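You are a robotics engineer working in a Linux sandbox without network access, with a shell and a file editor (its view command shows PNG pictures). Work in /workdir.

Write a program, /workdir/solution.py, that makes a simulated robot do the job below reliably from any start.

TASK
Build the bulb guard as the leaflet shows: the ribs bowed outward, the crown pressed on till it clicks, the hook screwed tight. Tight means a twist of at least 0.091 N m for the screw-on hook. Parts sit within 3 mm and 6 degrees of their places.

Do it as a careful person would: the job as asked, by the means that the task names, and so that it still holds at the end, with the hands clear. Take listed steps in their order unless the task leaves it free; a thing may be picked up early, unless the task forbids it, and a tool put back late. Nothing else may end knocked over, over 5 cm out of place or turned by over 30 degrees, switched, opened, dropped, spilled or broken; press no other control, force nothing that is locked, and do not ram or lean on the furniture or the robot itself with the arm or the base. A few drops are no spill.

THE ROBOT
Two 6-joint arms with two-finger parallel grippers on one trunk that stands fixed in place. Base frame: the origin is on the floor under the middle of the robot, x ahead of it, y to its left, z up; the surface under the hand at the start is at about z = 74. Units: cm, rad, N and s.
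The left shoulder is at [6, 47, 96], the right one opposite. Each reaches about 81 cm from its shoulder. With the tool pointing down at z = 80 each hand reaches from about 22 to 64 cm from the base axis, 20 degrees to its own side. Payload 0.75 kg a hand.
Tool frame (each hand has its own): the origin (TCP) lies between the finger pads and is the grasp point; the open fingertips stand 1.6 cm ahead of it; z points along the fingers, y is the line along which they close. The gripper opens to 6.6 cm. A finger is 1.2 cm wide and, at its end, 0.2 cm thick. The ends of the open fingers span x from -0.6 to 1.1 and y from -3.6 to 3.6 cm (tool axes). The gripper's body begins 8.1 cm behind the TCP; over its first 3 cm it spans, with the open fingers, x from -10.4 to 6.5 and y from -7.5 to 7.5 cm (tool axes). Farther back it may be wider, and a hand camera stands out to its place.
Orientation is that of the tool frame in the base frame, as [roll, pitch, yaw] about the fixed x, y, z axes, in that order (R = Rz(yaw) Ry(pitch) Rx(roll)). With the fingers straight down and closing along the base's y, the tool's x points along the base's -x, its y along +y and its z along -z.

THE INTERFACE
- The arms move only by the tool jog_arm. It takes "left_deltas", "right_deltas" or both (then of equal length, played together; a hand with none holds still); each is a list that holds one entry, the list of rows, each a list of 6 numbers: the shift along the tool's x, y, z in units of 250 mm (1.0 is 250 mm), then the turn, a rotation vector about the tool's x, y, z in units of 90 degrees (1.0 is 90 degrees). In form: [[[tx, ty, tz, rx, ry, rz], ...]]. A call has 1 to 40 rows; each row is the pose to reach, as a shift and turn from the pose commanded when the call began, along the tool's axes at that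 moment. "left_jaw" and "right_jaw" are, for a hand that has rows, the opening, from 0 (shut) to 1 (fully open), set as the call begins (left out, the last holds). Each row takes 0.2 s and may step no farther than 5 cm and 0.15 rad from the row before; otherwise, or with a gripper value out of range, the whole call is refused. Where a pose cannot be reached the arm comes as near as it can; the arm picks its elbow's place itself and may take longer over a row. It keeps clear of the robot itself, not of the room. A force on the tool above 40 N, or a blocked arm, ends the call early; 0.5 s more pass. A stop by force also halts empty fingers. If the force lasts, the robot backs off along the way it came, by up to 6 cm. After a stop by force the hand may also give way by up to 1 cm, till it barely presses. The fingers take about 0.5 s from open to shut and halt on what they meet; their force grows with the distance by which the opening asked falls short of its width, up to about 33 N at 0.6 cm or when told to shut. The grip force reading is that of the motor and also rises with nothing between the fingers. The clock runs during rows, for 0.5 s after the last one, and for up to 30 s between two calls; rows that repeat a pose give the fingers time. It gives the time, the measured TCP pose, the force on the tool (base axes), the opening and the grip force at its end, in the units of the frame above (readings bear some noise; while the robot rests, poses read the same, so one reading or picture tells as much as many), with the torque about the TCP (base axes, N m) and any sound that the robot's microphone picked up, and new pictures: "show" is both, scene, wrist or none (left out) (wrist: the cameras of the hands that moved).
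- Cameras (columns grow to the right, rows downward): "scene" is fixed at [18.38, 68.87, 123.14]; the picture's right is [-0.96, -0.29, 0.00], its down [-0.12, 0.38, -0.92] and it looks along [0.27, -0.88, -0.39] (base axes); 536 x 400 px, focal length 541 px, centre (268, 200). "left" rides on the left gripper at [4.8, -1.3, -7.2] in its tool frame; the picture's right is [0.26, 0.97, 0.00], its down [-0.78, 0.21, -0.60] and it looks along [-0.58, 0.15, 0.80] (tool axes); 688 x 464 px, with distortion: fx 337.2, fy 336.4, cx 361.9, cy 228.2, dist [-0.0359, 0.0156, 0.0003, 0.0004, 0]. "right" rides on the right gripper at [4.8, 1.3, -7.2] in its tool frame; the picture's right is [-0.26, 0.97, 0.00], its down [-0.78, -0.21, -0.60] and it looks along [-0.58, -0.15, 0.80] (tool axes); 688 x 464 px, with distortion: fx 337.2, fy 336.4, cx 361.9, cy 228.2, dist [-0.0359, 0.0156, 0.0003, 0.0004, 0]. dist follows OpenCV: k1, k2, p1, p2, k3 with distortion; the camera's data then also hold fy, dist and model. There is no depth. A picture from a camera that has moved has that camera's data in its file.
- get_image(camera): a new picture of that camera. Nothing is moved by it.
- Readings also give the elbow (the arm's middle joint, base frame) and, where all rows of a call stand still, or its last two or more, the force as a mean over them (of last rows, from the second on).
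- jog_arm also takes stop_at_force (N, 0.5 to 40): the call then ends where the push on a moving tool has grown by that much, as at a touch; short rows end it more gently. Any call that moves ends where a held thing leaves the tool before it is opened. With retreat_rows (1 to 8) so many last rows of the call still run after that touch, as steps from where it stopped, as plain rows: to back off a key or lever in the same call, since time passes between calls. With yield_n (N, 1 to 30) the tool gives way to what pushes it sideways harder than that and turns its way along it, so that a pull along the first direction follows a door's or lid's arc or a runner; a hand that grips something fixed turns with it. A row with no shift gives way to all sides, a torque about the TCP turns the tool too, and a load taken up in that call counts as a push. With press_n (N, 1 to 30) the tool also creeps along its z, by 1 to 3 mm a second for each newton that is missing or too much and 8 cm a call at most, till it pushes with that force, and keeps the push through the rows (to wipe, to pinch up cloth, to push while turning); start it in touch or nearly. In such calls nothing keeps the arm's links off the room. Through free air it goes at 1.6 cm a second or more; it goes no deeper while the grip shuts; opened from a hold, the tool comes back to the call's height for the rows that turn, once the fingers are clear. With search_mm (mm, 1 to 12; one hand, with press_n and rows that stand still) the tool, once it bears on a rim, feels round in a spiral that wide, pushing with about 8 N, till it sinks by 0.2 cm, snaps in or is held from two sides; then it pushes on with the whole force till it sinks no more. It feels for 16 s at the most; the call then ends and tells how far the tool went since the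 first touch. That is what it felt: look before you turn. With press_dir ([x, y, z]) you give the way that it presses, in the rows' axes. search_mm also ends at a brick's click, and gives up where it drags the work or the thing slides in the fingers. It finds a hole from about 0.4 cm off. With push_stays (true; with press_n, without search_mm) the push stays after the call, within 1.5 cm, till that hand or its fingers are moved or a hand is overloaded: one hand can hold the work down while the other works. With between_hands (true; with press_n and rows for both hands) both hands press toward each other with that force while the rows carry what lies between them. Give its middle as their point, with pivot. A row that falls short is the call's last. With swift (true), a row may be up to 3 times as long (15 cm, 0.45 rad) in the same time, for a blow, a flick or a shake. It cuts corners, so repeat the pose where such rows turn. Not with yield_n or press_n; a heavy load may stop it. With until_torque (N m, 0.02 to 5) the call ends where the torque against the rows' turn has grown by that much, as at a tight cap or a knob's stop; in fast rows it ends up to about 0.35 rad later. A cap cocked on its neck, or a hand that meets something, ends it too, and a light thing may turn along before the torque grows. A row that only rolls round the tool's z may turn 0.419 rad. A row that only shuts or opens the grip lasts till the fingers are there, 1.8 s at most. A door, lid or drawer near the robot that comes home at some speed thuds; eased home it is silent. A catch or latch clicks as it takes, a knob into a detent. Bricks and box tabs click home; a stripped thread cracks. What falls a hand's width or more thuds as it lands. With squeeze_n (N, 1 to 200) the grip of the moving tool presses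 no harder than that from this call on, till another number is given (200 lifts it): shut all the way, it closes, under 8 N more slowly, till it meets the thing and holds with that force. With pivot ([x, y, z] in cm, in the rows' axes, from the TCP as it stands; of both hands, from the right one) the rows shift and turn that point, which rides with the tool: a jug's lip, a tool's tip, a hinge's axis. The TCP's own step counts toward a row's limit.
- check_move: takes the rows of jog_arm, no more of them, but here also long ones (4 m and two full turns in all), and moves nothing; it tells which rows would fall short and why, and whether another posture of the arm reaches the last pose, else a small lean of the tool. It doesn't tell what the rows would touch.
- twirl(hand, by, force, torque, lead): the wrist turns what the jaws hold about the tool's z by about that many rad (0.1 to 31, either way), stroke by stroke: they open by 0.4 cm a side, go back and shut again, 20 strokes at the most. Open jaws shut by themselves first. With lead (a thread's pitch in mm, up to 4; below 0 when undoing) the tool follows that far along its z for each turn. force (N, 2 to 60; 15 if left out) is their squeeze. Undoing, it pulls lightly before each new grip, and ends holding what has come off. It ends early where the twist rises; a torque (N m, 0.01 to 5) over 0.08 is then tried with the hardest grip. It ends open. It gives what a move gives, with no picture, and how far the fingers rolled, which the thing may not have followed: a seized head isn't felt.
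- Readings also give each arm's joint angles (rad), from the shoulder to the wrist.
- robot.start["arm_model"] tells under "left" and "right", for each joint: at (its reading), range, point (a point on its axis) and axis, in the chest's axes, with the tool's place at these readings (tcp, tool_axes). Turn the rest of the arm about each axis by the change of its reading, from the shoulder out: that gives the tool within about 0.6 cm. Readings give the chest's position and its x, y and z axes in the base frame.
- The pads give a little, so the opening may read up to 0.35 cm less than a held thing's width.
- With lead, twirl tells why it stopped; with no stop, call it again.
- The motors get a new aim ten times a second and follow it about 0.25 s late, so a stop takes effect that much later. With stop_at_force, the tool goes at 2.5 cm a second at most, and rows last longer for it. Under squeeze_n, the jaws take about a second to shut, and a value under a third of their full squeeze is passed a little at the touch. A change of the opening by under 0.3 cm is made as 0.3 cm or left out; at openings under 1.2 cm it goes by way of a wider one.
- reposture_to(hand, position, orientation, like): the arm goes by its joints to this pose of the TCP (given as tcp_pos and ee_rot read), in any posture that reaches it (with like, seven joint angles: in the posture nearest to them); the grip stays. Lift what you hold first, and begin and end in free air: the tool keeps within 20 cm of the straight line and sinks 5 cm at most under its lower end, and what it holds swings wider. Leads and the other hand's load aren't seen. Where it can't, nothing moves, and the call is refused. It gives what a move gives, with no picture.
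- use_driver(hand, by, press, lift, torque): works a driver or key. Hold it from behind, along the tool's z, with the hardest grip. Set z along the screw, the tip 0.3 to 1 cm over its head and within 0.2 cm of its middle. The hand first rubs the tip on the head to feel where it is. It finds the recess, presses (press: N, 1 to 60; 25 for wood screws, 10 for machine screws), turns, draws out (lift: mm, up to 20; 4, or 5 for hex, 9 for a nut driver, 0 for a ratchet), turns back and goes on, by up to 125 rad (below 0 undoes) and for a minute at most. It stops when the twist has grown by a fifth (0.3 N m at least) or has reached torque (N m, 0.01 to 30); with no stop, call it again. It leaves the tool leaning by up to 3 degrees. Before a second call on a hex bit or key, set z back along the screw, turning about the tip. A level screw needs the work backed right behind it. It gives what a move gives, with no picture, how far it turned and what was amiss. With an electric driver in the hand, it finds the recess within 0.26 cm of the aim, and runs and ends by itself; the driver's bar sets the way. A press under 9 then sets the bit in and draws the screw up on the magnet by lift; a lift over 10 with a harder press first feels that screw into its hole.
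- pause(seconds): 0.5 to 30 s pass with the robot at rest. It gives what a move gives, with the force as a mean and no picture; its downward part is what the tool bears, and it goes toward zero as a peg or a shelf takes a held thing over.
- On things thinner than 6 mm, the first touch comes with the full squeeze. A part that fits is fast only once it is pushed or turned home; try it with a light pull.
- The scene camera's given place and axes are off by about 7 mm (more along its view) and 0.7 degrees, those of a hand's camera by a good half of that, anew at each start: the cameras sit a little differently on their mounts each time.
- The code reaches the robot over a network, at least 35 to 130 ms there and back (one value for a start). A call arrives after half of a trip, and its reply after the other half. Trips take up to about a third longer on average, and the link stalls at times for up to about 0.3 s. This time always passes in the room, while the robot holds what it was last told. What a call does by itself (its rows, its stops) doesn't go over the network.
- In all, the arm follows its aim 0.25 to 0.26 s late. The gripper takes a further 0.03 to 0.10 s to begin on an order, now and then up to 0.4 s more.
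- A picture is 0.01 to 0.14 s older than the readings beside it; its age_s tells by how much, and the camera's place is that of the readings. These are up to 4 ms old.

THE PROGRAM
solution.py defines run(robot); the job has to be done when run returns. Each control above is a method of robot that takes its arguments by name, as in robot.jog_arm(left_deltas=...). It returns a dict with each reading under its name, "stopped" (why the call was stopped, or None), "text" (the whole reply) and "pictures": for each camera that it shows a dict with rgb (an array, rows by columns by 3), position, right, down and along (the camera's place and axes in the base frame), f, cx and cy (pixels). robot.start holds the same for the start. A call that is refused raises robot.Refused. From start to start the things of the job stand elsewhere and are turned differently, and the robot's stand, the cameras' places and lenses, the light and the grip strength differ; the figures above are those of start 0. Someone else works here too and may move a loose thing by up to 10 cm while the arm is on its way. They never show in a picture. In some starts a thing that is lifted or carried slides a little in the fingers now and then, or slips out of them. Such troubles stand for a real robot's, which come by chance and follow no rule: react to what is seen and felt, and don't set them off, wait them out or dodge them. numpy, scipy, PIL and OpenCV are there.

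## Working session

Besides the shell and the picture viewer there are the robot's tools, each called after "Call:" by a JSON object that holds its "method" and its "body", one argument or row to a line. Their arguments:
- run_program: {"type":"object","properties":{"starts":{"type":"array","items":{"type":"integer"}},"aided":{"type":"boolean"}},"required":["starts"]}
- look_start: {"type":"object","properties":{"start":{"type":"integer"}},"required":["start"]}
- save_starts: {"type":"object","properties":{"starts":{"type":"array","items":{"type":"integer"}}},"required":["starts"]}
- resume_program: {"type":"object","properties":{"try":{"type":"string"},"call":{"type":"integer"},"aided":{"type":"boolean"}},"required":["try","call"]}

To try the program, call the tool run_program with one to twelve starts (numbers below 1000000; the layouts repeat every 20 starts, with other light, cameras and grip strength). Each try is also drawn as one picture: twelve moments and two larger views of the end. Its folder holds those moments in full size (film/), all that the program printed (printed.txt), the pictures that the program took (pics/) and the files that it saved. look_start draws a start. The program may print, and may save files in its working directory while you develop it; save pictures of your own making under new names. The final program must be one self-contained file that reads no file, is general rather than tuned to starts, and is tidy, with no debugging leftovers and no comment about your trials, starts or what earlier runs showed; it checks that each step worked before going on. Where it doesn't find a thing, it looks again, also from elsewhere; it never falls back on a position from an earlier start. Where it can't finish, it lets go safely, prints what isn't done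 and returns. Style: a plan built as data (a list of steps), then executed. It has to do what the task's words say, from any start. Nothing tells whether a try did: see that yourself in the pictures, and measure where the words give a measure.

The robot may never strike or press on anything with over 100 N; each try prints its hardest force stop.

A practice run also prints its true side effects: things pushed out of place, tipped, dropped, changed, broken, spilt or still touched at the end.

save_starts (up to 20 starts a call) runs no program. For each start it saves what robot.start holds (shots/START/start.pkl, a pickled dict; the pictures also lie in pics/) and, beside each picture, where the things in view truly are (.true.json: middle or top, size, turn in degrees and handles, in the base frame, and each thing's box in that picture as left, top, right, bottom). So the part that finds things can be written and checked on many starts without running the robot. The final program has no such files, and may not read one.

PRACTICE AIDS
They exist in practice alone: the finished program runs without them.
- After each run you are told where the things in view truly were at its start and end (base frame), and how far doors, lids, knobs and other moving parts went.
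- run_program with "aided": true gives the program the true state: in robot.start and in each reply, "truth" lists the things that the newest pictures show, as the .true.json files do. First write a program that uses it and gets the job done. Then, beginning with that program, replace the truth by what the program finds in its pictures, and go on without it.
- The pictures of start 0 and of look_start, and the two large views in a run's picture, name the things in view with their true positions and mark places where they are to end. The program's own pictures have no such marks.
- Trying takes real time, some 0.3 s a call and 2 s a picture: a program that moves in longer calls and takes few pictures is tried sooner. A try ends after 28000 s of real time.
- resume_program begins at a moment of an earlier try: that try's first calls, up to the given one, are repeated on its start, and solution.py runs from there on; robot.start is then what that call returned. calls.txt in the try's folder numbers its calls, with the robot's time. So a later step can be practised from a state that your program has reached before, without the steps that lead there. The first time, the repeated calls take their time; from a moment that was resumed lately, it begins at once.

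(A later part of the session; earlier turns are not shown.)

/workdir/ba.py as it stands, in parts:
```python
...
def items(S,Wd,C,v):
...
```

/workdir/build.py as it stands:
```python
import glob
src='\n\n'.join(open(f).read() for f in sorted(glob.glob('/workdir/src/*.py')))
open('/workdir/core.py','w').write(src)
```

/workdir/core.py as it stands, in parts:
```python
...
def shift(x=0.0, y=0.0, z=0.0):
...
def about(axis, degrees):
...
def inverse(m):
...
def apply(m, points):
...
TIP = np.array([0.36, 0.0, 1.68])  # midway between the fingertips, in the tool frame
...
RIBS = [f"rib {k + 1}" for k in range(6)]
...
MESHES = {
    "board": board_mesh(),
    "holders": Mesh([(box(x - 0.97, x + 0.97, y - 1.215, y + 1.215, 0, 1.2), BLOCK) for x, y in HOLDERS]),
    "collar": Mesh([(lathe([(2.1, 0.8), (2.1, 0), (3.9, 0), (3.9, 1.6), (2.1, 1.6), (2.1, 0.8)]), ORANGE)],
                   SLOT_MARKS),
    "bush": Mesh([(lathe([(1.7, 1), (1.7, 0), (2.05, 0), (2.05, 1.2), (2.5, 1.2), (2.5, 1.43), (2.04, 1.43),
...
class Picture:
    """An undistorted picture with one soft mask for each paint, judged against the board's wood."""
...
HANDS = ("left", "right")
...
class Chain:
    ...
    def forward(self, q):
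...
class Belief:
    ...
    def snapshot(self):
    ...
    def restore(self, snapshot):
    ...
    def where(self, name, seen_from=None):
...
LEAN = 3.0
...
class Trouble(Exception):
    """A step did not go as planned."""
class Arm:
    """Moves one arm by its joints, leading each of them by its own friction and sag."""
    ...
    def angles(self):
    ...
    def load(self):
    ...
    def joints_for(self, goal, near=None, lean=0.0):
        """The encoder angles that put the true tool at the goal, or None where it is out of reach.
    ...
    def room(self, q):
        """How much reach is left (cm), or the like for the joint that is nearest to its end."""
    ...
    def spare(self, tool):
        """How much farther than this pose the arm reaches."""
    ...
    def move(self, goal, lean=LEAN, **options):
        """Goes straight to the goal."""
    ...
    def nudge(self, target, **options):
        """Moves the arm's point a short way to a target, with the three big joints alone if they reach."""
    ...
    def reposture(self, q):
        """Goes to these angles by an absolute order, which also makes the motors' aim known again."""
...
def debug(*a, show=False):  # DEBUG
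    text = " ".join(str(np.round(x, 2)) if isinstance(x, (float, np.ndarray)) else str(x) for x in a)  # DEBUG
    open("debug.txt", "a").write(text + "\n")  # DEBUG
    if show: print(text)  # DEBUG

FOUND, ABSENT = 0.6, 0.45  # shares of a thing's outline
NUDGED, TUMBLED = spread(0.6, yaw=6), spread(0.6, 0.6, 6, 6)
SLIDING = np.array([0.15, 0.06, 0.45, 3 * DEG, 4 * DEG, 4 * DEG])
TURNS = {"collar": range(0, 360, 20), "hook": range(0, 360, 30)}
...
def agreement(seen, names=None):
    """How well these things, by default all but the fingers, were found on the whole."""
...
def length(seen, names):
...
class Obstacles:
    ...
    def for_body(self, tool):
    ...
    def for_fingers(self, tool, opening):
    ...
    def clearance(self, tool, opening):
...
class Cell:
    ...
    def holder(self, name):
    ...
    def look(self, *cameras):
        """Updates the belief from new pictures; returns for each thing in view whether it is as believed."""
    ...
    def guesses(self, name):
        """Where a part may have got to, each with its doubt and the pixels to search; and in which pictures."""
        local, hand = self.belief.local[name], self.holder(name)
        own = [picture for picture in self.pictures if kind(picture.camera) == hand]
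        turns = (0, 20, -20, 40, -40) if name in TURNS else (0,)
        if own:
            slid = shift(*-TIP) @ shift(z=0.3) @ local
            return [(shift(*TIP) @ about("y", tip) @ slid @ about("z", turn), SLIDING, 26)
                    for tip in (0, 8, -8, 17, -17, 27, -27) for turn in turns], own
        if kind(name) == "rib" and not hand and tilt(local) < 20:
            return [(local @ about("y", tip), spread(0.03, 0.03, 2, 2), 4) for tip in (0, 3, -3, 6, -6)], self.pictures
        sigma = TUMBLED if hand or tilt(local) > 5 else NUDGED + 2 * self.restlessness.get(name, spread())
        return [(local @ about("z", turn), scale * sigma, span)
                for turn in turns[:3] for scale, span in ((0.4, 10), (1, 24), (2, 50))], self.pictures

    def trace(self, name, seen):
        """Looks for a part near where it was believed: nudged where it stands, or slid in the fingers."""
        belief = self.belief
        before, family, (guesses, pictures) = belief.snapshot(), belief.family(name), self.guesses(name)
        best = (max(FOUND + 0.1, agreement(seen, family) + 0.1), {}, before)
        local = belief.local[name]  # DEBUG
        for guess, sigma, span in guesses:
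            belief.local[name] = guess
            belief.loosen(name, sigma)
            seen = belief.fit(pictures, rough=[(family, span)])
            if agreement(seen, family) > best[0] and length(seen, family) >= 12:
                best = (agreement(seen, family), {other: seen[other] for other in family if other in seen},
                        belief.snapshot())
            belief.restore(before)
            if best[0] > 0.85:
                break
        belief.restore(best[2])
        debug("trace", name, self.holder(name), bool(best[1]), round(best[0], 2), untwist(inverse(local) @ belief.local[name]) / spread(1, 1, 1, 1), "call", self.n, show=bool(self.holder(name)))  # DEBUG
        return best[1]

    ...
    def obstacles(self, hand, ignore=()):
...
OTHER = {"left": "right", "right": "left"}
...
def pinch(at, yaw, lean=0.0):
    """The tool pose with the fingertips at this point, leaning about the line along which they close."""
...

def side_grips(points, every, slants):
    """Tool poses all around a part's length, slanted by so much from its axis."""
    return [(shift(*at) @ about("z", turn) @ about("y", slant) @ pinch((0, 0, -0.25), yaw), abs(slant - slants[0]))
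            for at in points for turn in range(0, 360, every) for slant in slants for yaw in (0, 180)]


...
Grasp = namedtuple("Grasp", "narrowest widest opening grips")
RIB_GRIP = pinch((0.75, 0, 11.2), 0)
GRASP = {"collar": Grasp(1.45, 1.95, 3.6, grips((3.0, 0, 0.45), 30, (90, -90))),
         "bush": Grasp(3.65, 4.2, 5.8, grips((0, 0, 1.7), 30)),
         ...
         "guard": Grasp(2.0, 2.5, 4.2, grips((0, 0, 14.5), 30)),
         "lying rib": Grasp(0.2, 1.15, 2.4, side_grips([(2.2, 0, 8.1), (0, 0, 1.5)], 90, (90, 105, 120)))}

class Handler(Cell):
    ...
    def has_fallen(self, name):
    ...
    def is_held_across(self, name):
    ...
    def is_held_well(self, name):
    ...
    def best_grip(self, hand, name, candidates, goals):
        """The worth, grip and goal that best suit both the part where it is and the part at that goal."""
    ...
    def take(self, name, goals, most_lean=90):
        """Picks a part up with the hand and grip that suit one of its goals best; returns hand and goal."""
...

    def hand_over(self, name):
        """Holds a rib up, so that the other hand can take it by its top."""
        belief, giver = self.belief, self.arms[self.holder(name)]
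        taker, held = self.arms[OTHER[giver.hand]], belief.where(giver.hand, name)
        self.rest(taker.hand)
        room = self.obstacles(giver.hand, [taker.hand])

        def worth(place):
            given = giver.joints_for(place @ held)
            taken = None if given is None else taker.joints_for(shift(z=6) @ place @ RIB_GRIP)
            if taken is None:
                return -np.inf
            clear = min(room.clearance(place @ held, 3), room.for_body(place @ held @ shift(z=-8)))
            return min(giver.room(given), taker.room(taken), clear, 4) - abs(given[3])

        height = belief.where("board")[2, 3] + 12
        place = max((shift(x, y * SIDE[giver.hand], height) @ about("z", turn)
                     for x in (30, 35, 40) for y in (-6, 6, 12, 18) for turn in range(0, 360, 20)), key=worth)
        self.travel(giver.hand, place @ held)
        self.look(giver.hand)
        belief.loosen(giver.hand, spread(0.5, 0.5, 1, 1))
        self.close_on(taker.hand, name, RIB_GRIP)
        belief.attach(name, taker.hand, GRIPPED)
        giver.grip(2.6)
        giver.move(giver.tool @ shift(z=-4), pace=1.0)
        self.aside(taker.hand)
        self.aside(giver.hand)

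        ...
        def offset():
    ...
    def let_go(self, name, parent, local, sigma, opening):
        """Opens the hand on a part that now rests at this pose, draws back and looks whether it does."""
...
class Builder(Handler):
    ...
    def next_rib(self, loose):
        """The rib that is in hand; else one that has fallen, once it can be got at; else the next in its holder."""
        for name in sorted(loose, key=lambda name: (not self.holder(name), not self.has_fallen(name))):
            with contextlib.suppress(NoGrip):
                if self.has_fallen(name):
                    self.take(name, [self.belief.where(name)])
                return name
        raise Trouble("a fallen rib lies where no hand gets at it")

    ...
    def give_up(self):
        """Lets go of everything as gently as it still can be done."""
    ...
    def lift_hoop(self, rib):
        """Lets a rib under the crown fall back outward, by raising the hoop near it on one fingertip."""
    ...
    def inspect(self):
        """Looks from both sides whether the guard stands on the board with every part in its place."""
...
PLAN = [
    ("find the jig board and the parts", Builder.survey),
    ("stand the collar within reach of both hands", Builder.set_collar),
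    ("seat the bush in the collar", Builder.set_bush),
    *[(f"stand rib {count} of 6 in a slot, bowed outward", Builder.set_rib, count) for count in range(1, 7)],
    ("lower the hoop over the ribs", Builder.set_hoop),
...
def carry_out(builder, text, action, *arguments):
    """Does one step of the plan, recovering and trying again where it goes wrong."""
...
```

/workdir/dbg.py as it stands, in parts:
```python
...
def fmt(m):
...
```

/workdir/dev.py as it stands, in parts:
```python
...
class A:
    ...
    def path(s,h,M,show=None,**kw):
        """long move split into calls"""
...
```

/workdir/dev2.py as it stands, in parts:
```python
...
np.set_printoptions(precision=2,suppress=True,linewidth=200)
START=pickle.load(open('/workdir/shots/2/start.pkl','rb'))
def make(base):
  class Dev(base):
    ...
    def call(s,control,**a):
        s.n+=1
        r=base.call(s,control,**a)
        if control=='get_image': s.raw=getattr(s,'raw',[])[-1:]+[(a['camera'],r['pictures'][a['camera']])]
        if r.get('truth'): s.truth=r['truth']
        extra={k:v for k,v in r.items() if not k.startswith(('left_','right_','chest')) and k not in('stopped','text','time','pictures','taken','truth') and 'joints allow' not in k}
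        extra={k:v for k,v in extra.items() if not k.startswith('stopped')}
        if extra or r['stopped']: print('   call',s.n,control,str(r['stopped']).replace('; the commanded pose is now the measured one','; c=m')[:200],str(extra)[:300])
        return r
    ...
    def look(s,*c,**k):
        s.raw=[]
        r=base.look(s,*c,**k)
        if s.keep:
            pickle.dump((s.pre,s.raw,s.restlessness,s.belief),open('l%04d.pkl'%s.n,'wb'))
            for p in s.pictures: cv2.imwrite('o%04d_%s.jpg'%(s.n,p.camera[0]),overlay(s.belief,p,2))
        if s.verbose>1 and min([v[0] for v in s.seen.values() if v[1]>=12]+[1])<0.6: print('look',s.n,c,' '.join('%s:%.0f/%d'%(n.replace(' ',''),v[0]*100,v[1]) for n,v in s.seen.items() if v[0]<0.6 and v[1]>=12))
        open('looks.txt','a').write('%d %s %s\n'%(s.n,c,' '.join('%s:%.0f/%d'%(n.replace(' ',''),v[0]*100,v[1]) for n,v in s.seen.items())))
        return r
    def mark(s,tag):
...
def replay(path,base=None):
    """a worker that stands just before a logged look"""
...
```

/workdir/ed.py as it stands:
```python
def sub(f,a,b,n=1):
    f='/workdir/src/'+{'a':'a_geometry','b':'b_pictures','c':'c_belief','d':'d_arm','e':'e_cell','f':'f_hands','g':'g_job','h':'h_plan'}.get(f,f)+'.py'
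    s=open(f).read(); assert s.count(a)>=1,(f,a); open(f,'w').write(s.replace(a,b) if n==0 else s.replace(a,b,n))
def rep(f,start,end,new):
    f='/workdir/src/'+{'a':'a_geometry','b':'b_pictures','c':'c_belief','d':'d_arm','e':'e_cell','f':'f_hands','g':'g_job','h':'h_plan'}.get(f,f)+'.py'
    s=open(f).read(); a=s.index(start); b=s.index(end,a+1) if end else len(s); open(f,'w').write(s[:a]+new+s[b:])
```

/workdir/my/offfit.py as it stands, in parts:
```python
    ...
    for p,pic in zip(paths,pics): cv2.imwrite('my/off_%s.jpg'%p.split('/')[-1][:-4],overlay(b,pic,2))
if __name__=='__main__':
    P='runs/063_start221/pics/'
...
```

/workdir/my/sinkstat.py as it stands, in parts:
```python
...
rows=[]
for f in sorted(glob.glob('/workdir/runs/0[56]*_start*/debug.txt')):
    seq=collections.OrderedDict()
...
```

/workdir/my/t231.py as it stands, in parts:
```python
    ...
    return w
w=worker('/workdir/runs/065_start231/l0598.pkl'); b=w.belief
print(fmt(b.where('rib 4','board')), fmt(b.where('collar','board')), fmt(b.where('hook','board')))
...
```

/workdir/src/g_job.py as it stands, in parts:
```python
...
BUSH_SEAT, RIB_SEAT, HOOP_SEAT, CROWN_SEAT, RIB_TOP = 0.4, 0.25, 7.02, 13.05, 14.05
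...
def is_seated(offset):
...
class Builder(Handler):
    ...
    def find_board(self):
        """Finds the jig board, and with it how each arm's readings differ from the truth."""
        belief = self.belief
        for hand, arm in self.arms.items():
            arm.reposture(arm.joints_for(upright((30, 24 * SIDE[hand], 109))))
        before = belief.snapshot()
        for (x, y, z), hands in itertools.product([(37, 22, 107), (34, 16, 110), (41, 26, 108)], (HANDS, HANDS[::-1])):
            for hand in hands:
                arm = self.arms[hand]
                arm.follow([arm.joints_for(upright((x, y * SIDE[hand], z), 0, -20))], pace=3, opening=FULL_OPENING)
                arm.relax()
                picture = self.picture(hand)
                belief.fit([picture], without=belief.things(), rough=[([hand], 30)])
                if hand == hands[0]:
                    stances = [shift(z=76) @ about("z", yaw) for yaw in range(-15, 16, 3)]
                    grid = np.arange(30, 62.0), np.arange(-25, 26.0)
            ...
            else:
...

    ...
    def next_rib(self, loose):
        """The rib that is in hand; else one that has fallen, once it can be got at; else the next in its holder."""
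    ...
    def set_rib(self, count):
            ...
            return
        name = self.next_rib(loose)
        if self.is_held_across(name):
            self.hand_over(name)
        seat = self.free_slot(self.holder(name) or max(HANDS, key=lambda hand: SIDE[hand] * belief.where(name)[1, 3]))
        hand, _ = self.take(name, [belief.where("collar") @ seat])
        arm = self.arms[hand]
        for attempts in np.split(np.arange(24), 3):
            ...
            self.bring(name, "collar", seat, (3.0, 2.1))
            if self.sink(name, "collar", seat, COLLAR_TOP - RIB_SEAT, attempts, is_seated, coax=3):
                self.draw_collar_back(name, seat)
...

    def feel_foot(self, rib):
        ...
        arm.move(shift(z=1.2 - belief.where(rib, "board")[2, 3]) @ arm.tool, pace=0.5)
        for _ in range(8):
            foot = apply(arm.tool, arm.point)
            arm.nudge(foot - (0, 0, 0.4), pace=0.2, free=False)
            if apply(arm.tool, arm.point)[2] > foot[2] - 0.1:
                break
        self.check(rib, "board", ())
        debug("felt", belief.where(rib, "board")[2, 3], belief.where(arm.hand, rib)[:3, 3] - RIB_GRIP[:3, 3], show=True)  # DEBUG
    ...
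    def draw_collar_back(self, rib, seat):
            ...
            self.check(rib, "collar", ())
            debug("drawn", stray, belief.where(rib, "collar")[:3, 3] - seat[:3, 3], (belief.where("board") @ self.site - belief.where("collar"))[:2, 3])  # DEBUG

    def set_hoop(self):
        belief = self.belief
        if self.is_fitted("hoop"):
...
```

```bash
cd /workdir; cp -r src my/src_065; cp core.py my/core_065.py; cat > my/e70.py <<'E'
from ed import *
sub('e','''        turns = (0, 20, -20, 40, -40) if name in TURNS else (0,)
        if own:
            slid = shift(*-TIP) @ shift(z=0.3) @ local
            return [(shift(*TIP) @ about("y", tip) @ slid @ about("z", turn), SLIDING, 26)
                    for tip in (0, 8, -8, 17, -17, 27, -27) for turn in turns], own
''','''        if own:
            slid = shift(*-TIP) @ shift(z=0.3) @ local
            turns = (0, 8, -8, 18, -18, 28, -28, 40, -40) if name == "hook" else (0,)
            return [(shift(*TIP) @ about("y", tip) @ slid @ about("z", turn), SLIDING, 26)
                    for tip in (0, 8, -8, 17, -17, 27, -27) for turn in turns], own
''')
sub('e','''        return [(local @ about("z", turn), scale * sigma, span)
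                for turn in turns[:3] for scale, span in ((0.4, 10), (1, 24), (2, 50))], self.pictures
''','''        return [(local @ about("z", turn), scale * sigma, span) for turn in ((0, 20, -20) if name in TURNS else (0,))
                for scale, span in ((0.4, 10), (1, 24), (2, 50))], self.pictures
''')
sub('e','''        best = (max(FOUND + 0.1, agreement(seen, family) + 0.1), {}, before)
''','''        least, best = max(FOUND, agreement(seen, family)) + 0.1, (0, {}, before)
''')
sub('e','''            if agreement(seen, family) > best[0] and length(seen, family) >= 12:
                best = (agreement(seen, family), {other: seen[other] for other in family if other in seen},
                        belief.snapshot())
            belief.restore(before)
            if best[0] > 0.85:
                break
''','''            share, count = agreement(seen, family), length(seen, family)
            if share > least and count >= 12 and share * count > best[0]:
                best = (share * count, {other: seen[other] for other in family if other in seen}, belief.snapshot())
            belief.restore(before)
            if agreement(best[1]) > 0.85:
                break
''')
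sub('e','bool(best[1]), round(best[0], 2),','bool(best[1]), round(agreement(best[1]), 2), round(best[0]),')
E
PYTHONPATH=/workdir python3 my/e70.py; python3 build.py
cat > my/retrace.py <<'E'
import sys,glob,re,importlib.util,time; sys.path.insert(0,'/workdir')
from dev2 import *
import core
out=[]
core.debug=lambda *a,**k: out.append(" ".join(str(np.round(x, 2)) if isinstance(x, (float, np.ndarray)) else str(x) for x in a))
pat=sys.argv[2]
for f in sorted(glob.glob(sys.argv[1]+'/debug.txt')):
    calls={}
    for l in open(f):
        m=re.match(r'trace (.*) call (\d+)',l)
        if m and re.match(pat,m[1]): calls.setdefault(int(m[2]),[]).append(m[1])
    for c,old in calls.items():
        p=f.replace('debug.txt','l%04d.pkl'%c)
        if not os.path.exists(p): continue
        try:
            w=replay(p); w.arms={}; w.n=c; out.clear(); t=time.time(); w.look(*w.cams)
        except Exception as e: print(p,e); continue
        print(f.split('/')[-2],c,'%.0fs'%(time.time()-t))
        for o in old: print('   old',o)
        for o in out:
            if re.match(pat,o[6:]): print('   new',o[6:o.index(' call')])
E
cd my; timeout 570 python3 retrace.py '/workdir/runs/06*' '(hook|collar) (left|right)'
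```

```text
060_start206 76 3s
   old collar left True 0.95 [ 0.01  0.05 -0.32  0.46 -0.62 -0.35]
   new collar left True 0.95 447 [ 0.01  0.05 -0.32  0.46 -0.62 -0.35]
060_start206 733 5s
   old hook right True 0.92 [-0.06  0.02  0.09 -0.86 -1.13 21.36]
   new hook right True 0.95 144 [-0.07  0.03  0.09 -0.77 -1.17 21.35]
061_start0 610 2s
   old hook right True 0.87 [-0.02  0.01  0.02  1.11  0.43  0.86]
   new hook right True 0.87 117 [-0.02  0.01  0.02  1.11  0.43  0.86]
061_start15 587 1s
   old hook right True 0.86 [ 0.1  -0.05 -0.7  -0.03  0.78  0.23]
   new hook right True 0.86 32 [ 0.1  -0.05 -0.7  -0.03  0.78  0.23]
061_start15 591 35s
   old hook right True 0.88 [-0.13  0.02 -0.14  1.07  1.04 38.84]
   new hook right True 0.82 36 [-0.13  0.01 -0.14 -0.01  0.05 18.16]
061_start15 618 3s
   old hook right True 0.92 [-0.18  0.12 -0.04  1.64  2.23 -0.16]
   new hook right True 0.92 36 [-0.18  0.12 -0.04  1.64  2.23 -0.16]
061_start15 634 4s
   old hook right True 0.85 [-0.09  0.07 -0.03  1.15  1.2  20.05]
   new hook right True 0.97 32 [-0.1   0.06 -0.02  0.91  1.71  8.25]
061_start15 638 5s
   old hook right True 0.91 [ 0.4   0.06 -0.31  0.66 -6.87 16.29]
   new hook right True 0.92 34 [  0.4    0.1   -0.48   1.94  -6.06 -12.35]
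061_start18 625 50s
   old hook right True 0.76 [  0.1   -0.06  -0.87   1.88  -6.73 -16.87]
   new hook right True 0.76 35 [ 0.03 -0.05 -0.93 -0.5   0.57 -6.79]
061_start18 631 2s
   old hook right True 0.92 [-0.07 -0.02 -0.3   0.1   0.72  0.42]
   new hook right True 0.92 35 [-0.07 -0.02 -0.3   0.1   0.72  0.42]
061_start7 41 4s
   old hook left True 0.87 [  0.05   0.01  -0.1   -0.05   0.09 -19.17]
   new hook left True 0.88 114 [  0.04   0.    -0.07  -0.01  -0.22 -17.33]
061_start7 78 3s
   old collar left True 0.92 [-0.01 -0.04 -0.95 -0.45 -0.15  0.05]
   new collar left True 0.92 446 [-0.01 -0.04 -0.95 -0.45 -0.15  0.05]
062_start211 35 6s
   old hook right True 0.86 [ 0.01 -0.   -0.06  0.18  0.33 13.59]
   new hook right True 0.94 119 [ 0.02  0.01 -0.07  0.41 -0.26 12.75]
062_start211 637 5s
   old hook right True 0.96 [-0.07  0.    0.12  0.05  0.6   2.06]
   new hook right True 0.96 156 [-0.07  0.    0.12  0.05  0.6   2.06]
065_start234 49 7s
   old hook right True 0.88 [ -0.04  -0.01   0.14  -0.23  -0.01 -21.93]
   new hook right True 0.86 81 [ -0.03   0.01   0.11  -0.27  -1.2  -22.05]
065_start235 610 9s
   old hook right True 0.91 [ 0.08 -0.02  0.07 -0.81 -1.1   8.24]
   new hook right True 0.91 144 [ 0.08 -0.01  0.07 -0.63 -1.23  8.06]
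065_start236 521 6s
   old hook right True 0.82 [ -0.14   0.04   0.44  -2.38   0.96 -40.78]
   new hook right True 0.86 116 [ 0.07  0.02 -0.06  0.38 -0.35  6.16]
065_start236 579 36s
   old hook right True 0.8 [ -0.02  -0.03  -0.03 -15.79   9.4  -39.39]
   new hook right True 0.76 83 [  0.08   0.16  -0.52  17.44 -18.22  -1.86]
065_start236 599 44s
   old hook right False 0.7 [0. 0. 0. 0. 0. 0.]
   new hook right False 0.0 0 [0. 0. 0. 0. 0. 0.]
065_start236 602 49s
   old hook right False 0.7 [0. 0. 0. 0. 0. 0.]
   new hook right False 0.0 0 [0. 0. 0. 0. 0. 0.]
065_start236 607 41s
   old hook right False 0.7 [0. 0. 0. 0. 0. 0.]
   new hook right False 0.0 0 [0. 0. 0. 0. 0. 0.]
065_start239 562 10s
   old hook right True 0.88 [-0.07  0.04  0.13  1.37  0.21 17.59]
   new hook right True 0.9 172 [-0.04  0.01  0.18  1.2   0.65 17.22]
```

```bash
cd /workdir; cat > my/e71.py <<'E'
from ed import *
sub('f','''def side_grips(points, every, slants):
    """Tool poses all around a part's length, slanted by so much from its axis."""
    return [(shift(*at) @ about("z", turn) @ about("y", slant) @ pinch((0, 0, -0.25), yaw), abs(slant - slants[0]))
            for at in points for turn in range(0, 360, every) for slant in slants for yaw in (0, 180)]
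''','''def side_grips(at, slants, awkwardness=0):
    """Tool poses on all four sides of a bar, slanted by so much from its axis."""
    return [(shift(*at) @ about("z", turn) @ about("y", slant) @ pinch((0, 0, -0.25), yaw),
             abs(slant - 90) + awkwardness) for turn in range(0, 360, 90) for slant in slants for yaw in (0, 180)]
''')
sub('f','''         "lying rib": Grasp(0.2, 1.15, 2.4, side_grips([(2.2, 0, 8.1), (0, 0, 1.5)], 90, (90, 105, 120)))}''',
'''         "lying rib": Grasp(0.2, 1.15, 2.4, side_grips((2.2, 0, 8.1), (90, 105, 120))
                            + side_grips((0, 0, 1.5), (90, 105, 120))
                            + side_grips((0.48, 0, 12.9), (60, 75, 90, 105, 120), 60))}''')
sub('g','''        name = self.next_rib(loose)
        if self.is_held_across(name):
            self.hand_over(name)
''','''        name = self.next_rib(loose)
        if self.is_held_across(name):
            self.hand_over(name)
        elif self.holder(name) and not self.is_held_well(name):
            raise Trouble(f"the {name} first has to be laid down at a freer place")
''')
sub('g','''        arm = self.arms[hand]
        for attempts in np.split(np.arange(24), 3):
''','''        arm, heights = self.arms[hand], []

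        def has_bottomed(offset):
            heights.append(offset[2])
            return is_seated(offset) or max(offset[2], np.sort(heights + [1, 1])[2]) < 0.5

        for attempts in np.split(np.arange(24), 3):
''')
sub('g','''COLLAR_TOP - RIB_SEAT, attempts, is_seated, coax=3)''','''COLLAR_TOP - RIB_SEAT, attempts, has_bottomed, coax=3)''')
sub('g','''        for _ in range(8):
            foot = apply(arm.tool, arm.point)
            arm.nudge(foot - (0, 0, 0.4), pace=0.2, free=False)
            if apply(arm.tool, arm.point)[2] > foot[2] - 0.1:
                break
''','''        stalled = False
        for _ in range(10):
            foot = apply(arm.tool, arm.point)
            arm.nudge(foot - (0, 0, 0.8 if stalled else 0.4), pace=0.2, free=False)
            was_stalled, stalled = stalled, apply(arm.tool, arm.point)[2] > foot[2] - 0.12
            debug("feel", foot[2] - apply(arm.tool, arm.point)[2], belief.where(rib, "board")[2, 3])  # DEBUG
            if was_stalled and stalled:
                break
''')
sub('g','''(belief.where("board") @ self.site - belief.where("collar"))[:2, 3])  # DEBUG
''','''(belief.where("board") @ self.site - belief.where("collar"))[:2, 3])  # DEBUG
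            if np.linalg.norm((belief.where(rib, "collar") - seat)[:2, 3]) > 0.55:
                raise Trouble(f"the collar did not follow the {rib}")
''')
E
PYTHONPATH=/workdir python3 my/e71.py; python3 build.py; sed -n '/def set_rib/,/def set_hoop/p' src/g_job.py; grep -n "M[0-9]*@" runs/065_start231/printed.txt; tail -5 runs/065_start231/calls.txt | cut -c1-200; ls runs/065_start231/*.pkl | grep -v "/l0"
```

```text
    def set_rib(self, count):
        belief, loose = self.belief, [name for name in RIBS if not self.is_fitted(name)]
        if len(RIBS) - len(loose) >= count:
            return
        name = self.next_rib(loose)
        if self.is_held_across(name):
            self.hand_over(name)
        elif self.holder(name) and not self.is_held_well(name):
            raise Trouble(f"the {name} first has to be laid down at a freer place")
        seat = self.free_slot(self.holder(name) or max(HANDS, key=lambda hand: SIDE[hand] * belief.where(name)[1, 3]))
        hand, _ = self.take(name, [belief.where("collar") @ seat])
        arm, heights = self.arms[hand], []

        def has_bottomed(offset):
            heights.append(offset[2])
            return is_seated(offset) or max(offset[2], np.sort(heights + [1, 1])[2]) < 0.5

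        for attempts in np.split(np.arange(24), 3):
            # Against plain wood the camera sees exactly where the rib's foot hangs.
            hanging = self.free_spot(name, [hand], 16) @ about("z", heading(belief.where(name, "board"))) @ shift(z=3)
            self.travel(hand, hanging @ belief.where(hand, name))
            belief.loosen(name, spread(0.05, 0.1, 1, 0.3))
            self.check(name, "board", ())
            if attempts[0] or np.linalg.norm((belief.where(hand, name) - RIB_GRIP)[:3, 3]) > 0.7:
                self.feel_foot(name)
            self.bring(name, "collar", seat, (3.0, 2.1))
            if self.sink(name, "collar", seat, COLLAR_TOP - RIB_SEAT, attempts, has_bottomed, coax=3):
                self.draw_collar_back(name, seat)
                return self.let_go(name, "collar", seat @ about("y", 2.7), spread(0.03, 0.03, 1.5, 1.5), 1.9)
            arm.move(shift(z=1.8) @ arm.tool, pace=0.7)
        raise Trouble(f"the {name} did not go into its slot")

    def feel_foot(self, rib):
        """Touches a hanging rib down on the board, to learn how far it has slid in the fingers."""
        belief, arm = self.belief, self.arms[self.holder(rib)]
        arm.move(shift(z=1.2 - belief.where(rib, "board")[2, 3]) @ arm.tool, pace=0.5)
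        stalled = False
        for _ in range(10):
            foot = apply(arm.tool, arm.point)
            arm.nudge(foot - (0, 0, 0.8 if stalled else 0.4), pace=0.2, free=False)
            was_stalled, stalled = stalled, apply(arm.tool, arm.point)[2] > foot[2] - 0.12
            debug("feel", foot[2] - apply(arm.tool, arm.point)[2], belief.where(rib, "board")[2, 3])  # DEBUG
            if was_stalled and stalled:
                break
        self.check(rib, "board", ())
        debug("felt", belief.where(rib, "board")[2, 3], belief.where(arm.hand, rib)[:3, 3] - RIB_GRIP[:3, 3], show=True)  # DEBUG
        belief.loosen(rib, spread(0.05, 0.5, 1, 0.3))
        belief.touches(rib, "board")
        arm.move(shift(z=3) @ arm.tool, pace=0.7)
        self.check(rib, "board", ())

    def draw_collar_back(self, rib, seat):
        """Slides the collar back to its site by the rib that the hand still holds in it."""
        belief, arm = self.belief, self.arms[self.holder(rib)]
        stray = np.r_[(belief.where("board") @ self.site - belief.where("collar"))[:2, 3], 0]
        if 0.8 < np.linalg.norm(stray) < 3:
            arm.move(shift(*stray) @ arm.tool, pace=0.3, free=False)
            belief.put("collar", "board", flat(belief.where(rib, "board") @ inverse(seat)), spread(0.2, yaw=2))
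            arm.nudge((belief.where("collar") @ seat)[:3, 3] - (0, 0, 0.1), pace=0.2, free=False)
            self.check(rib, "collar", ())
            debug("drawn", stray, belief.where(rib, "collar")[:3, 3] - seat[:3, 3], (belief.where("board") @ self.site - belief.where("collar"))[:2, 3])  # DEBUG
            if np.linalg.norm((belief.where(rib, "collar") - seat)[:2, 3]) > 0.55:
                raise Trouble(f"the collar did not follow the {rib}")

    def set_hoop(self):
610 1002.1 s jog_arm
611 1003.3 s jog_arm
612 1004.5 s jog_arm
613 1005.7 s jog_arm
614 1013.7 s jog_arm
```

```bash
cd /workdir; cat > my/e72.py <<'E'
from ed import *
sub('g','''        arm, heights = self.arms[hand], []

        def has_bottomed(offset):
            heights.append(offset[2])
            return is_seated(offset) or max(offset[2], np.sort(heights + [1, 1])[2]) < 0.5
''','''        arm, near_stops = self.arms[hand], itertools.count(1)

        def has_bottomed(offset):
            """A rib is home where it is seen to be, or once it has stopped three times just over its seat."""
            return is_seated(offset) or (offset[2] < 0.5 and next(near_stops) >= 3)
''')
E
PYTHONPATH=/workdir python3 my/e72.py; python3 build.py; sed -n 594,604p runs/065_start231/calls.txt
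cat > my/r231.py <<'E'
import sys,time,traceback; sys.path.insert(0,'/workdir')
from dev2 import *
def revive(robot,path):
    D=make(Builder); w=D.__new__(D); w.robot=robot
    pre,raw,rest,post=pickle.load(open(path,'rb'))
    w.belief=post; w.restlessness=rest; w.pictures=[]; w.heard=''; w.mounts={}
    w.clicked=False; w.haunts={}; w.turner=w.steadier=w.rim=None
    w.call('pause',seconds=0.5)
    w.arms={h:Arm(w,h) for h in HANDS}
    for h in HANDS:
        w.arms[h].reposture(w.arms[h].angles)
        p=Picture(w.call('get_image',camera=h)['pictures'][h],h+' camera')
        w.mounts[h]=inverse(w.belief.chains[h].forward(w.belief.angles[h]))@p.read
    w.site=shift(*post.where('collar','board')[:2,3])
    return w
def radii(w):
    w.call('get_image',camera='scene')
    T=w.truth['things'] if isinstance(w.truth,dict) else w.truth
    c=[t for t in T if 'collar' in t['name']][0]['centre']
    print('  radii',[(t['yaw'],round(float(np.hypot(t['centre'][0]-c[0],t['centre'][1]-c[1])),2)) for t in T if 'rib' in t['name']])
def run(robot):
    w=revive(robot,'/workdir/runs/065_start231/l0598.pkl')
    for k,step in enumerate(PLAN):
        if k<8: continue
        ok=carry_out(w,*step); w.mark(str(k))
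        if not ok: print('FAILED',step[0]); w.give_up(); return
    radii(w)
    for rib in (RIBS[0],RIBS[3]):
        w.lift_hoop(rib); w.inspect(); radii(w)
E
cp my/r231.py solution.py
```

```text
594 980.2 s get_image
595 982.0 s jog_arm
596 984.4 s jog_arm
597 985.3 s jog_arm
598 985.4 s get_image
599 987.8 s jog_arm
600 989.0 s jog_arm
601 991.0 s jog_arm
602 992.3 s jog_arm
603 993.5 s jog_arm
604 994.8 s jog_arm
```

Call:
{"method": "resume_program", "body": {
  "try": "065_start231",
  "call": 598,
  "aided": true
}}

```text
start 231: the program ran to its end; ended at 1399 s after 165 calls; force stops 0; side effects: none; picture: runs/066_start231/film.png
truly, at the start (base frame, cm): guard collar middle [44.4, 1.3, 76.9], turned -91.0 degrees; holder bush middle [37.2, 14.5, 77.3], turned -91.0 degrees; curved guard rib middle [40.5, 21.9, 82.9], turned -1.0 degrees; curved guard rib middle [40.7, 28.1, 82.9], turned -1.0 degrees; curved guard rib middle [40.8, 34.3, 82.9], turned -1.0 degrees; curved guard rib middle [38.7, -19.0, 82.9], turned -1.0 degrees; curved guard rib middle [38.6, -25.2, 82.9], turned -1.0 degrees; curved guard rib middle [38.5, -31.4, 82.9], turned -1.0 degrees; guard hoop middle [52.3, 20.2, 76.8], turned -91.0 degrees; guard crown middle [52.6, -15.8, 77.7], turned -91.0 degrees; screw-on hook middle [37.2, -11.1, 78.9], turned -91.0 degrees; bulb guard jig board middle [44.4, 1.3, 75.6], turned -91.0 degrees; bulb guard leaflet middle [76.1, 2.9, 87.3], turned -79.0 degrees
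truly, at the end (base frame, cm): guard collar middle [33.5, 1.7, 76.9], turned -157.0 degrees; holder bush middle [33.5, 1.6, 77.7], turned -85.0 degrees; curved guard rib middle [37.7, 3.6, 83.1], turned 23.0 degrees; curved guard rib middle [34.1, 6.3, 83.1], turned 83.0 degrees; curved guard rib middle [29.8, 4.5, 83.1], turned 143.0 degrees; curved guard rib middle [46.0, -10.8, 77.8], turned -19.0 degrees; curved guard rib middle [37.0, -1.4, 83.1], turned -37.0 degrees; curved guard rib middle [32.8, -3.0, 83.1], turned -97.0 degrees; guard hoop middle [52.3, 20.2, 76.8], turned -91.0 degrees; guard crown middle [52.6, -15.8, 77.7], turned -91.0 degrees; screw-on hook middle [47.4, -7.9, 78.9], turned 119.0 degrees; bulb guard jig board middle [44.4, 1.3, 75.6], turned -91.0 degrees
stand rib 6 of 6 in a slot, bowed outward: the rib 4 first has to be laid down at a freer place
stand rib 6 of 6 in a slot, bowed outward: the right hand has no free way to [ 52. -13.  85.]
found rib 4 board [-4.05 -9.88  0.2 ] 66.73 view 0
stand rib 6 of 6 in a slot, bowed outward: the rib 4 first has to be laid down at a freer place
found rib 4 board [ -4.59 -10.17   0.17] 66.51 view 0
stand rib 6 of 6 in a slot, bowed outward: the rib 4 first has to be laid down at a freer place
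found rib 4 board [ -4.48 -10.06   0.18] 66.52 view 0
stand rib 6 of 6 in a slot, bowed outward: the rib 4 first has to be laid down at a freer place
found rib 4 board [ -4.5  -10.23   0.16] 66.51 view 0
stand rib 6 of 6 in a slot, bowed outward: the rib 4 first has to be laid down at a freer place
M8@156 FAILED stand rib 6 of 6 in a slot, bowed outward
```

```bash
cd /workdir; ls runs/066_start231/o*; cat runs/066_start231/debug.txt | cut -c1-160
```

```text
runs/066_start231/o0008_r.jpg
runs/066_start231/o0014_r.jpg
runs/066_start231/o0020_r.jpg
runs/066_start231/o0024_r.jpg
runs/066_start231/o0031_r.jpg
runs/066_start231/o0038_r.jpg
runs/066_start231/o0045_r.jpg
runs/066_start231/o0048_r.jpg
runs/066_start231/o0051_r.jpg
runs/066_start231/o0054_r.jpg
runs/066_start231/o0057_r.jpg
runs/066_start231/o0061_r.jpg
runs/066_start231/o0065_r.jpg
runs/066_start231/o0068_r.jpg
runs/066_start231/o0075_r.jpg
runs/066_start231/o0078_r.jpg
runs/066_start231/o0081_r.jpg
runs/066_start231/o0084_r.jpg
runs/066_start231/o0087_r.jpg
runs/066_start231/o0090_r.jpg
runs/066_start231/o0094_r.jpg
runs/066_start231/o0097_r.jpg
runs/066_start231/o0104_r.jpg
runs/066_start231/o0107_r.jpg
runs/066_start231/o0110_r.jpg
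runs/066_start231/o0113_r.jpg
runs/066_start231/o0118_r.jpg
runs/066_start231/o0121_r.jpg
runs/066_start231/o0125_r.jpg
runs/066_start231/o0128_r.jpg
runs/066_start231/o0135_r.jpg
runs/066_start231/o0138_r.jpg
runs/066_start231/o0141_r.jpg
runs/066_start231/o0144_r.jpg
runs/066_start231/o0147_r.jpg
runs/066_start231/o0150_r.jpg
runs/066_start231/o0155_r.jpg
trace rib 5 None True 0.98 65 [-0.01 -0.   -0.    3.18  0.51 -1.1 ] call 45
trace rib 6 None True 0.97 72 [-0.    0.    0.    0.87  0.36 -1.07] call 48
found rib 4 board [-4.05 -9.88  0.2 ] 66.73 view 0
found rib 4 board [ -4.59 -10.17   0.17] 66.51 view 0
trace rib 2 None True 1.0 18 [ 0.   -0.    0.    0.6   0.15  0.08] call 104
found rib 4 board [ -4.48 -10.06   0.18] 66.52 view 0
found rib 4 board [ -4.5  -10.23   0.16] 66.51 view 0
```

View /workdir/runs/066_start231/film.png

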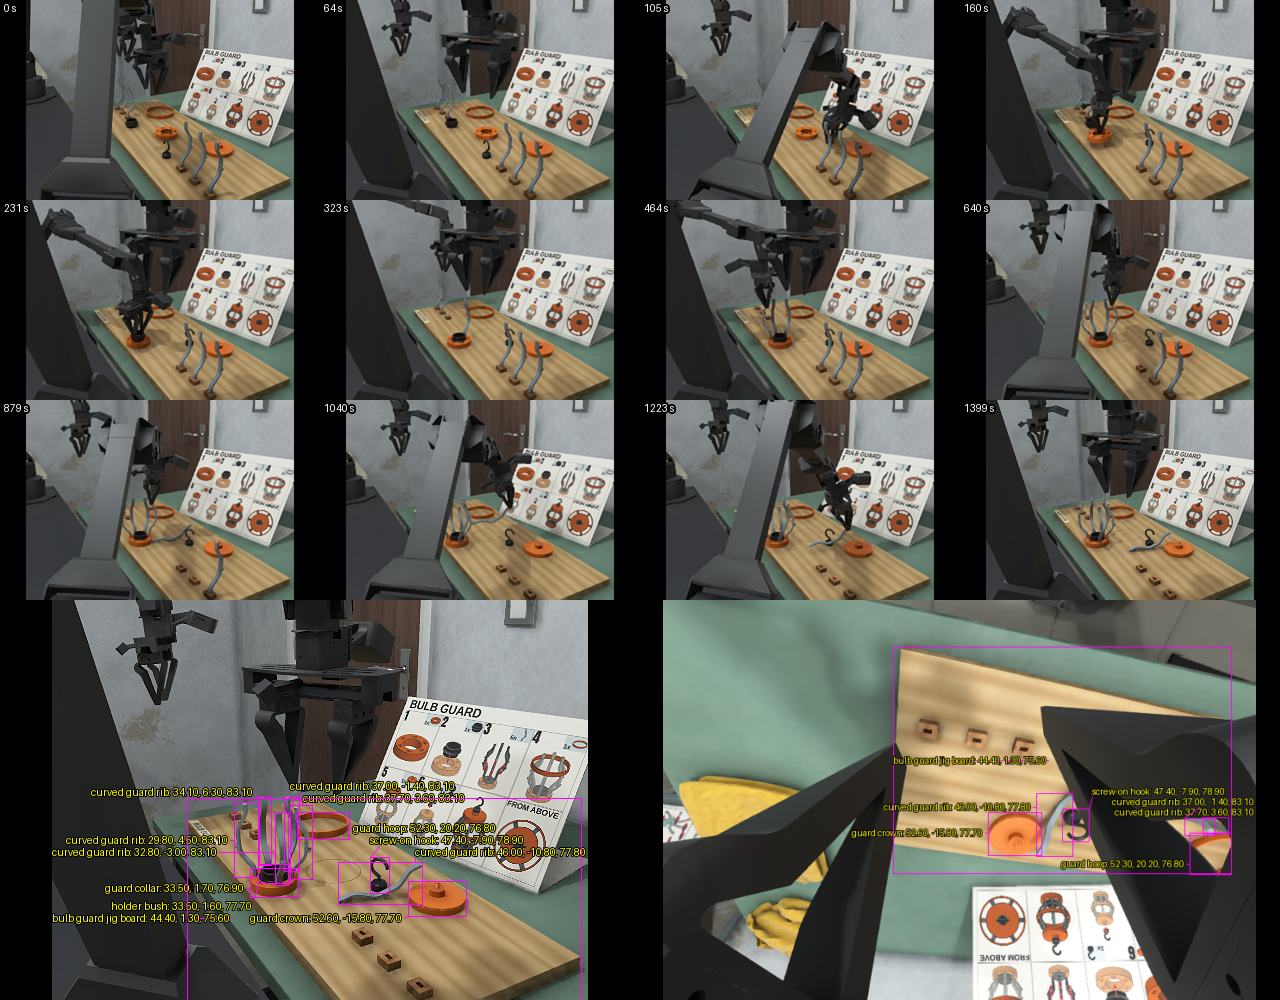

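```bash
cd /workdir; cat > my/t231.py <<'E'
import sys; sys.path.insert(0,'/workdir')
from dev2 import *
import time
def worker(path):
    w=replay(path); w.belief=w.post
    w.arms={}
    for h in HANDS:
        a=Arm.__new__(Arm); a.cell=w; a.belief=w.belief; a.hand=h; a.chain=w.belief.chains[h]; w.arms[h]=a
    w.clicked=False; w.site=shift(*w.belief.where('collar','board')[:2,3])
    return w
if __name__=='__main__':
 for path in sys.argv[1:]:
  w=worker(path); b=w.belief
  print(fmt(b.where('rib 4','board')), fmt(b.where('collar','board')), fmt(b.where('hook','board')))
  name='rib 4'
  for pts in [(2.2,0,8.1),(0,0,1.5),(2.2,0,9.0)]:
   for h in ['right']:
    arm=w.arms[h]; room=w.obstacles(h,[name,OTHER[h]]); here=b.where(name)
    for turn in range(0,360,90):
      for slant in (60,75,90,105,120):
        for yaw in (0,180):
            g=shift(*pts)@about('z',turn)@about('y',slant)@pinch((0,0,-0.25),yaw); t=here@g
            if t[2,2]>-0.5: continue
            body=min(room.for_body(shift(z=z)@t) for z in (0,3)); f=room.for_fingers(t,2.4)
            q=arm.joints_for(shift(z=2.5)@t,lean=LEAN)
            print(pts,h,turn,slant,yaw,'body %.2f f %.2f spare %.1f down %.2f'%(body,f,arm.spare(t),t[2,2]),q is not None)
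E
python3 my/t231.py runs/066_start231/l0138.pkl runs/065_start231/l0598.pkl
```

```text
[-4.60 -10.16 0.00 | -0.0 0.0 -20.5] [-11.03 0.06 0.00 | 0.0 -0.0 -155.7] [3.17 -9.27 0.00 | -0.0 0.0 -59.7]
(2.2, 0, 8.1) right 180 60 0 body 0.00 f 0.33 spare 12.6 down -0.50 True
(2.2, 0, 8.1) right 180 60 180 body 0.00 f 0.65 spare 12.6 down -0.50 True
(2.2, 0, 8.1) right 270 60 0 body 2.65 f 5.49 spare 25.3 down -0.50 True
(2.2, 0, 8.1) right 270 60 180 body 5.29 f 5.49 spare 25.1 down -0.50 True
(0, 0, 1.5) right 180 60 0 body -3.05 f 0.00 spare 11.9 down -0.50 True
(0, 0, 1.5) right 180 60 180 body -0.11 f 0.00 spare 12.0 down -0.50 True
(0, 0, 1.5) right 270 60 0 body -3.05 f 1.80 spare 25.6 down -0.50 True
(0, 0, 1.5) right 270 60 180 body -0.11 f 2.91 spare 25.4 down -0.50 True
(2.2, 0, 9.0) right 180 60 0 body 0.00 f 0.63 spare 12.6 down -0.50 True
(2.2, 0, 9.0) right 180 60 180 body 0.00 f 0.72 spare 12.6 down -0.50 True
(2.2, 0, 9.0) right 270 60 0 body 3.47 f 5.89 spare 25.4 down -0.50 True
(2.2, 0, 9.0) right 270 60 180 body 6.19 f 5.89 spare 25.1 down -0.50 True
[-6.60 -2.83 0.33 | 9.2 67.1 -14.6] [-9.93 -0.67 0.00 | 0.0 -0.0 -155.9] [3.17 -9.27 0.00 | 0.0 -0.0 -59.6]
(2.2, 0, 8.1) right 180 60 0 body 0.00 f 0.10 spare 0.6 down -0.99 True
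(2.2, 0, 8.1) right 180 60 180 body 1.38 f 0.00 spare 0.3 down -0.99 True
(2.2, 0, 8.1) right 180 75 0 body 0.00 f 1.01 spare 3.0 down -0.99 True
(2.2, 0, 8.1) right 180 75 180 body 0.00 f 0.51 spare 2.7 down -0.99 True
(2.2, 0, 8.1) right 180 90 0 body 0.00 f 0.76 spare 4.9 down -0.92 True
(2.2, 0, 8.1) right 180 90 180 body 0.00 f 1.41 spare 4.6 down -0.92 True
(2.2, 0, 8.1) right 180 105 0 body 0.00 f 0.15 spare 6.1 down -0.79 True
(2.2, 0, 8.1) right 180 105 180 body 0.00 f 0.34 spare 6.0 down -0.79 True
(2.2, 0, 8.1) right 180 120 0 body -1.36 f 0.00 spare 6.5 down -0.61 True
(2.2, 0, 8.1) right 180 120 180 body 0.00 f 0.00 spare 6.5 down -0.61 True
(0, 0, 1.5) right 180 60 0 body 0.00 f 0.00 spare 3.5 down -0.99 True
(0, 0, 1.5) right 180 60 180 body 0.00 f 0.00 spare 3.2 down -0.99 True
(0, 0, 1.5) right 180 75 0 body 0.00 f 0.00 spare 5.3 down -0.99 True
(0, 0, 1.5) right 180 75 180 body 0.00 f 0.00 spare 5.1 down -0.99 True
(0, 0, 1.5) right 180 90 0 body 0.00 f 0.00 spare 6.5 down -0.92 True
(0, 0, 1.5) right 180 90 180 body 0.00 f 0.00 spare 6.4 down -0.92 True
(0, 0, 1.5) right 180 105 0 body 0.00 f 0.00 spare 7.2 down -0.79 True
(0, 0, 1.5) right 180 105 180 body 0.00 f 0.00 spare 7.1 down -0.79 True
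(0, 0, 1.5) right 180 120 0 body -1.85 f 0.00 spare 7.1 down -0.61 True
(0, 0, 1.5) right 180 120 180 body 0.00 f 0.00 spare 7.1 down -0.61 True
(2.2, 0, 9.0) right 180 60 0 body 0.00 f 0.00 spare 0.2 down -0.99 True
(2.2, 0, 9.0) right 180 60 180 body 2.26 f 0.00 spare -0.1 down -0.99 True
(2.2, 0, 9.0) right 180 75 0 body 0.00 f 0.19 spare 2.6 down -0.99 True
(2.2, 0, 9.0) right 180 75 180 body 0.00 f 0.00 spare 2.3 down -0.99 True
(2.2, 0, 9.0) right 180 90 0 body 0.00 f 0.80 spare 4.6 down -0.92 True
(2.2, 0, 9.0) right 180 90 180 body 0.00 f 0.51 spare 4.4 down -0.92 True
(2.2, 0, 9.0) right 180 105 0 body 0.00 f 0.29 spare 5.9 down -0.79 True
(2.2, 0, 9.0) right 180 105 180 body 0.00 f 0.71 spare 5.8 down -0.79 True
(2.2, 0, 9.0) right 180 120 0 body -1.02 f 0.00 spare 6.4 down -0.61 True
(2.2, 0, 9.0) right 180 120 180 body 0.00 f 0.06 spare 6.4 down -0.61 True
```

```bash
cd /workdir; cat > my/e73.py <<'E'
from ed import *
sub('g','''        elif self.holder(name) and not self.is_held_well(name):
            raise Trouble(f"the {name} first has to be laid down at a freer place")
''','')
sub('g','''                if self.has_fallen(name):
                    self.take(name, [self.belief.where(name)])
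                return name
''','''                if self.has_fallen(name):
                    self.pick_up_lying(name)
                return name
''')
sub('f','''RIB_GRIP = pinch((0.75, 0, 11.2), 0)
''','''RIB_GRIP, BOW_GRIPS = pinch((0.75, 0, 11.2), 0), side_grips((2.2, 0, 8.1), (90, 105, 120))
''')
sub('f','''Grasp(0.2, 1.15, 2.4, side_grips((2.2, 0, 8.1), (90, 105, 120))
                            + side_grips((0, 0, 1.5), (90, 105, 120))
''','''Grasp(0.2, 1.15, 2.4, BOW_GRIPS + side_grips((0, 0, 1.5), (90, 105, 120))
''')
sub('f','''    def hand_over(self, name):
''','''    def pick_up_lying(self, rib):
        """Takes a fallen rib below its top; one that offers only its tip is first laid down at a freer place."""
        belief = self.belief
        hand, _ = self.take(rib, [belief.where(rib)])
        if self.is_held_across(rib):
            return
        arm, room, held = self.arms[hand], self.obstacles(hand), belief.where(hand, rib)
        cloud = apply(belief.where(rib), MESHES["rib"].cloud)
        centred = shift(*-cloud.mean(0)[:2], 0.3 - cloud[:, 2].min()) @ belief.where(rib)
        places = [belief.where("board") @ shift(x, y) @ about("z", yaw) @ centred
                  for x in (-7, -3, 1, 5) for y in range(-28, 29, 4) for yaw in range(0, 360, 45)]
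        places = [place for place in places if room.clearance(shift(z=2) @ place @ held, 3) > 2
                  and room.tree.query(apply(place, MESHES["rib"].cloud))[0].min() > 2 and arm.spare(place @ held) > 2
                  and arm.joints_for(place @ held) is not None]
        place = self.best_grip(hand, rib, BOW_GRIPS, places)[2]
        if place is None:
            raise Trouble(f"there is no freer place for the {rib}")
        self.travel(hand, shift(z=2.5) @ place @ held)
        arm.move(place @ held, pace=0.5, free=False)
        self.let_go(rib, "board", inverse(belief.where("board")) @ shift(z=-0.3) @ place, TUMBLED / 2, 2.4)
        self.take(rib, [belief.where(rib)])

    def hand_over(self, name):
''')
E
PYTHONPATH=/workdir python3 my/e73.py; python3 build.py; cat > my/t231b.py <<'E'
import sys; sys.path.insert(0,'/workdir'); sys.path.insert(0,'/workdir/my')
from t231 import *
for p in ('l0024','l0065'):
    w=worker('/workdir/runs/066_start231/%s.pkl'%p); b=w.belief
    print(w.holder('rib 4'))
    class Stop(Exception): pass
    def travel(h,g,*a,**k): print('travel',fmt(inverse(b.where('board'))@g),fmt(inverse(b.where('board'))@g@b.where('rib 4',h))); raise Stop
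    w.travel=travel; w.take=lambda n,g:('right',None); t=time.time()
    try: w.pick_up_lying('rib 4')
    except Stop: pass
    print(time.time()-t)
E
python3 my/t231b.py
```

```text
right
travel [6.46 -23.51 9.03 | -94.3 130.1 17.6] [2.70 -34.92 3.09 | -42.4 58.2 62.2]
3.0370981693267822
right
travel [6.40 -23.67 9.20 | -93.0 129.9 18.9] [2.73 -34.89 3.01 | -42.0 56.9 62.3]
3.016467571258545
```

```bash
cd /workdir; sed -i 's/for y in range(-28, 29, 4) for yaw/for y in range(-24, 25, 4) for yaw/' src/f_hands.py; python3 build.py; cp my/r231.py solution.py
```

```text
(no output)
```

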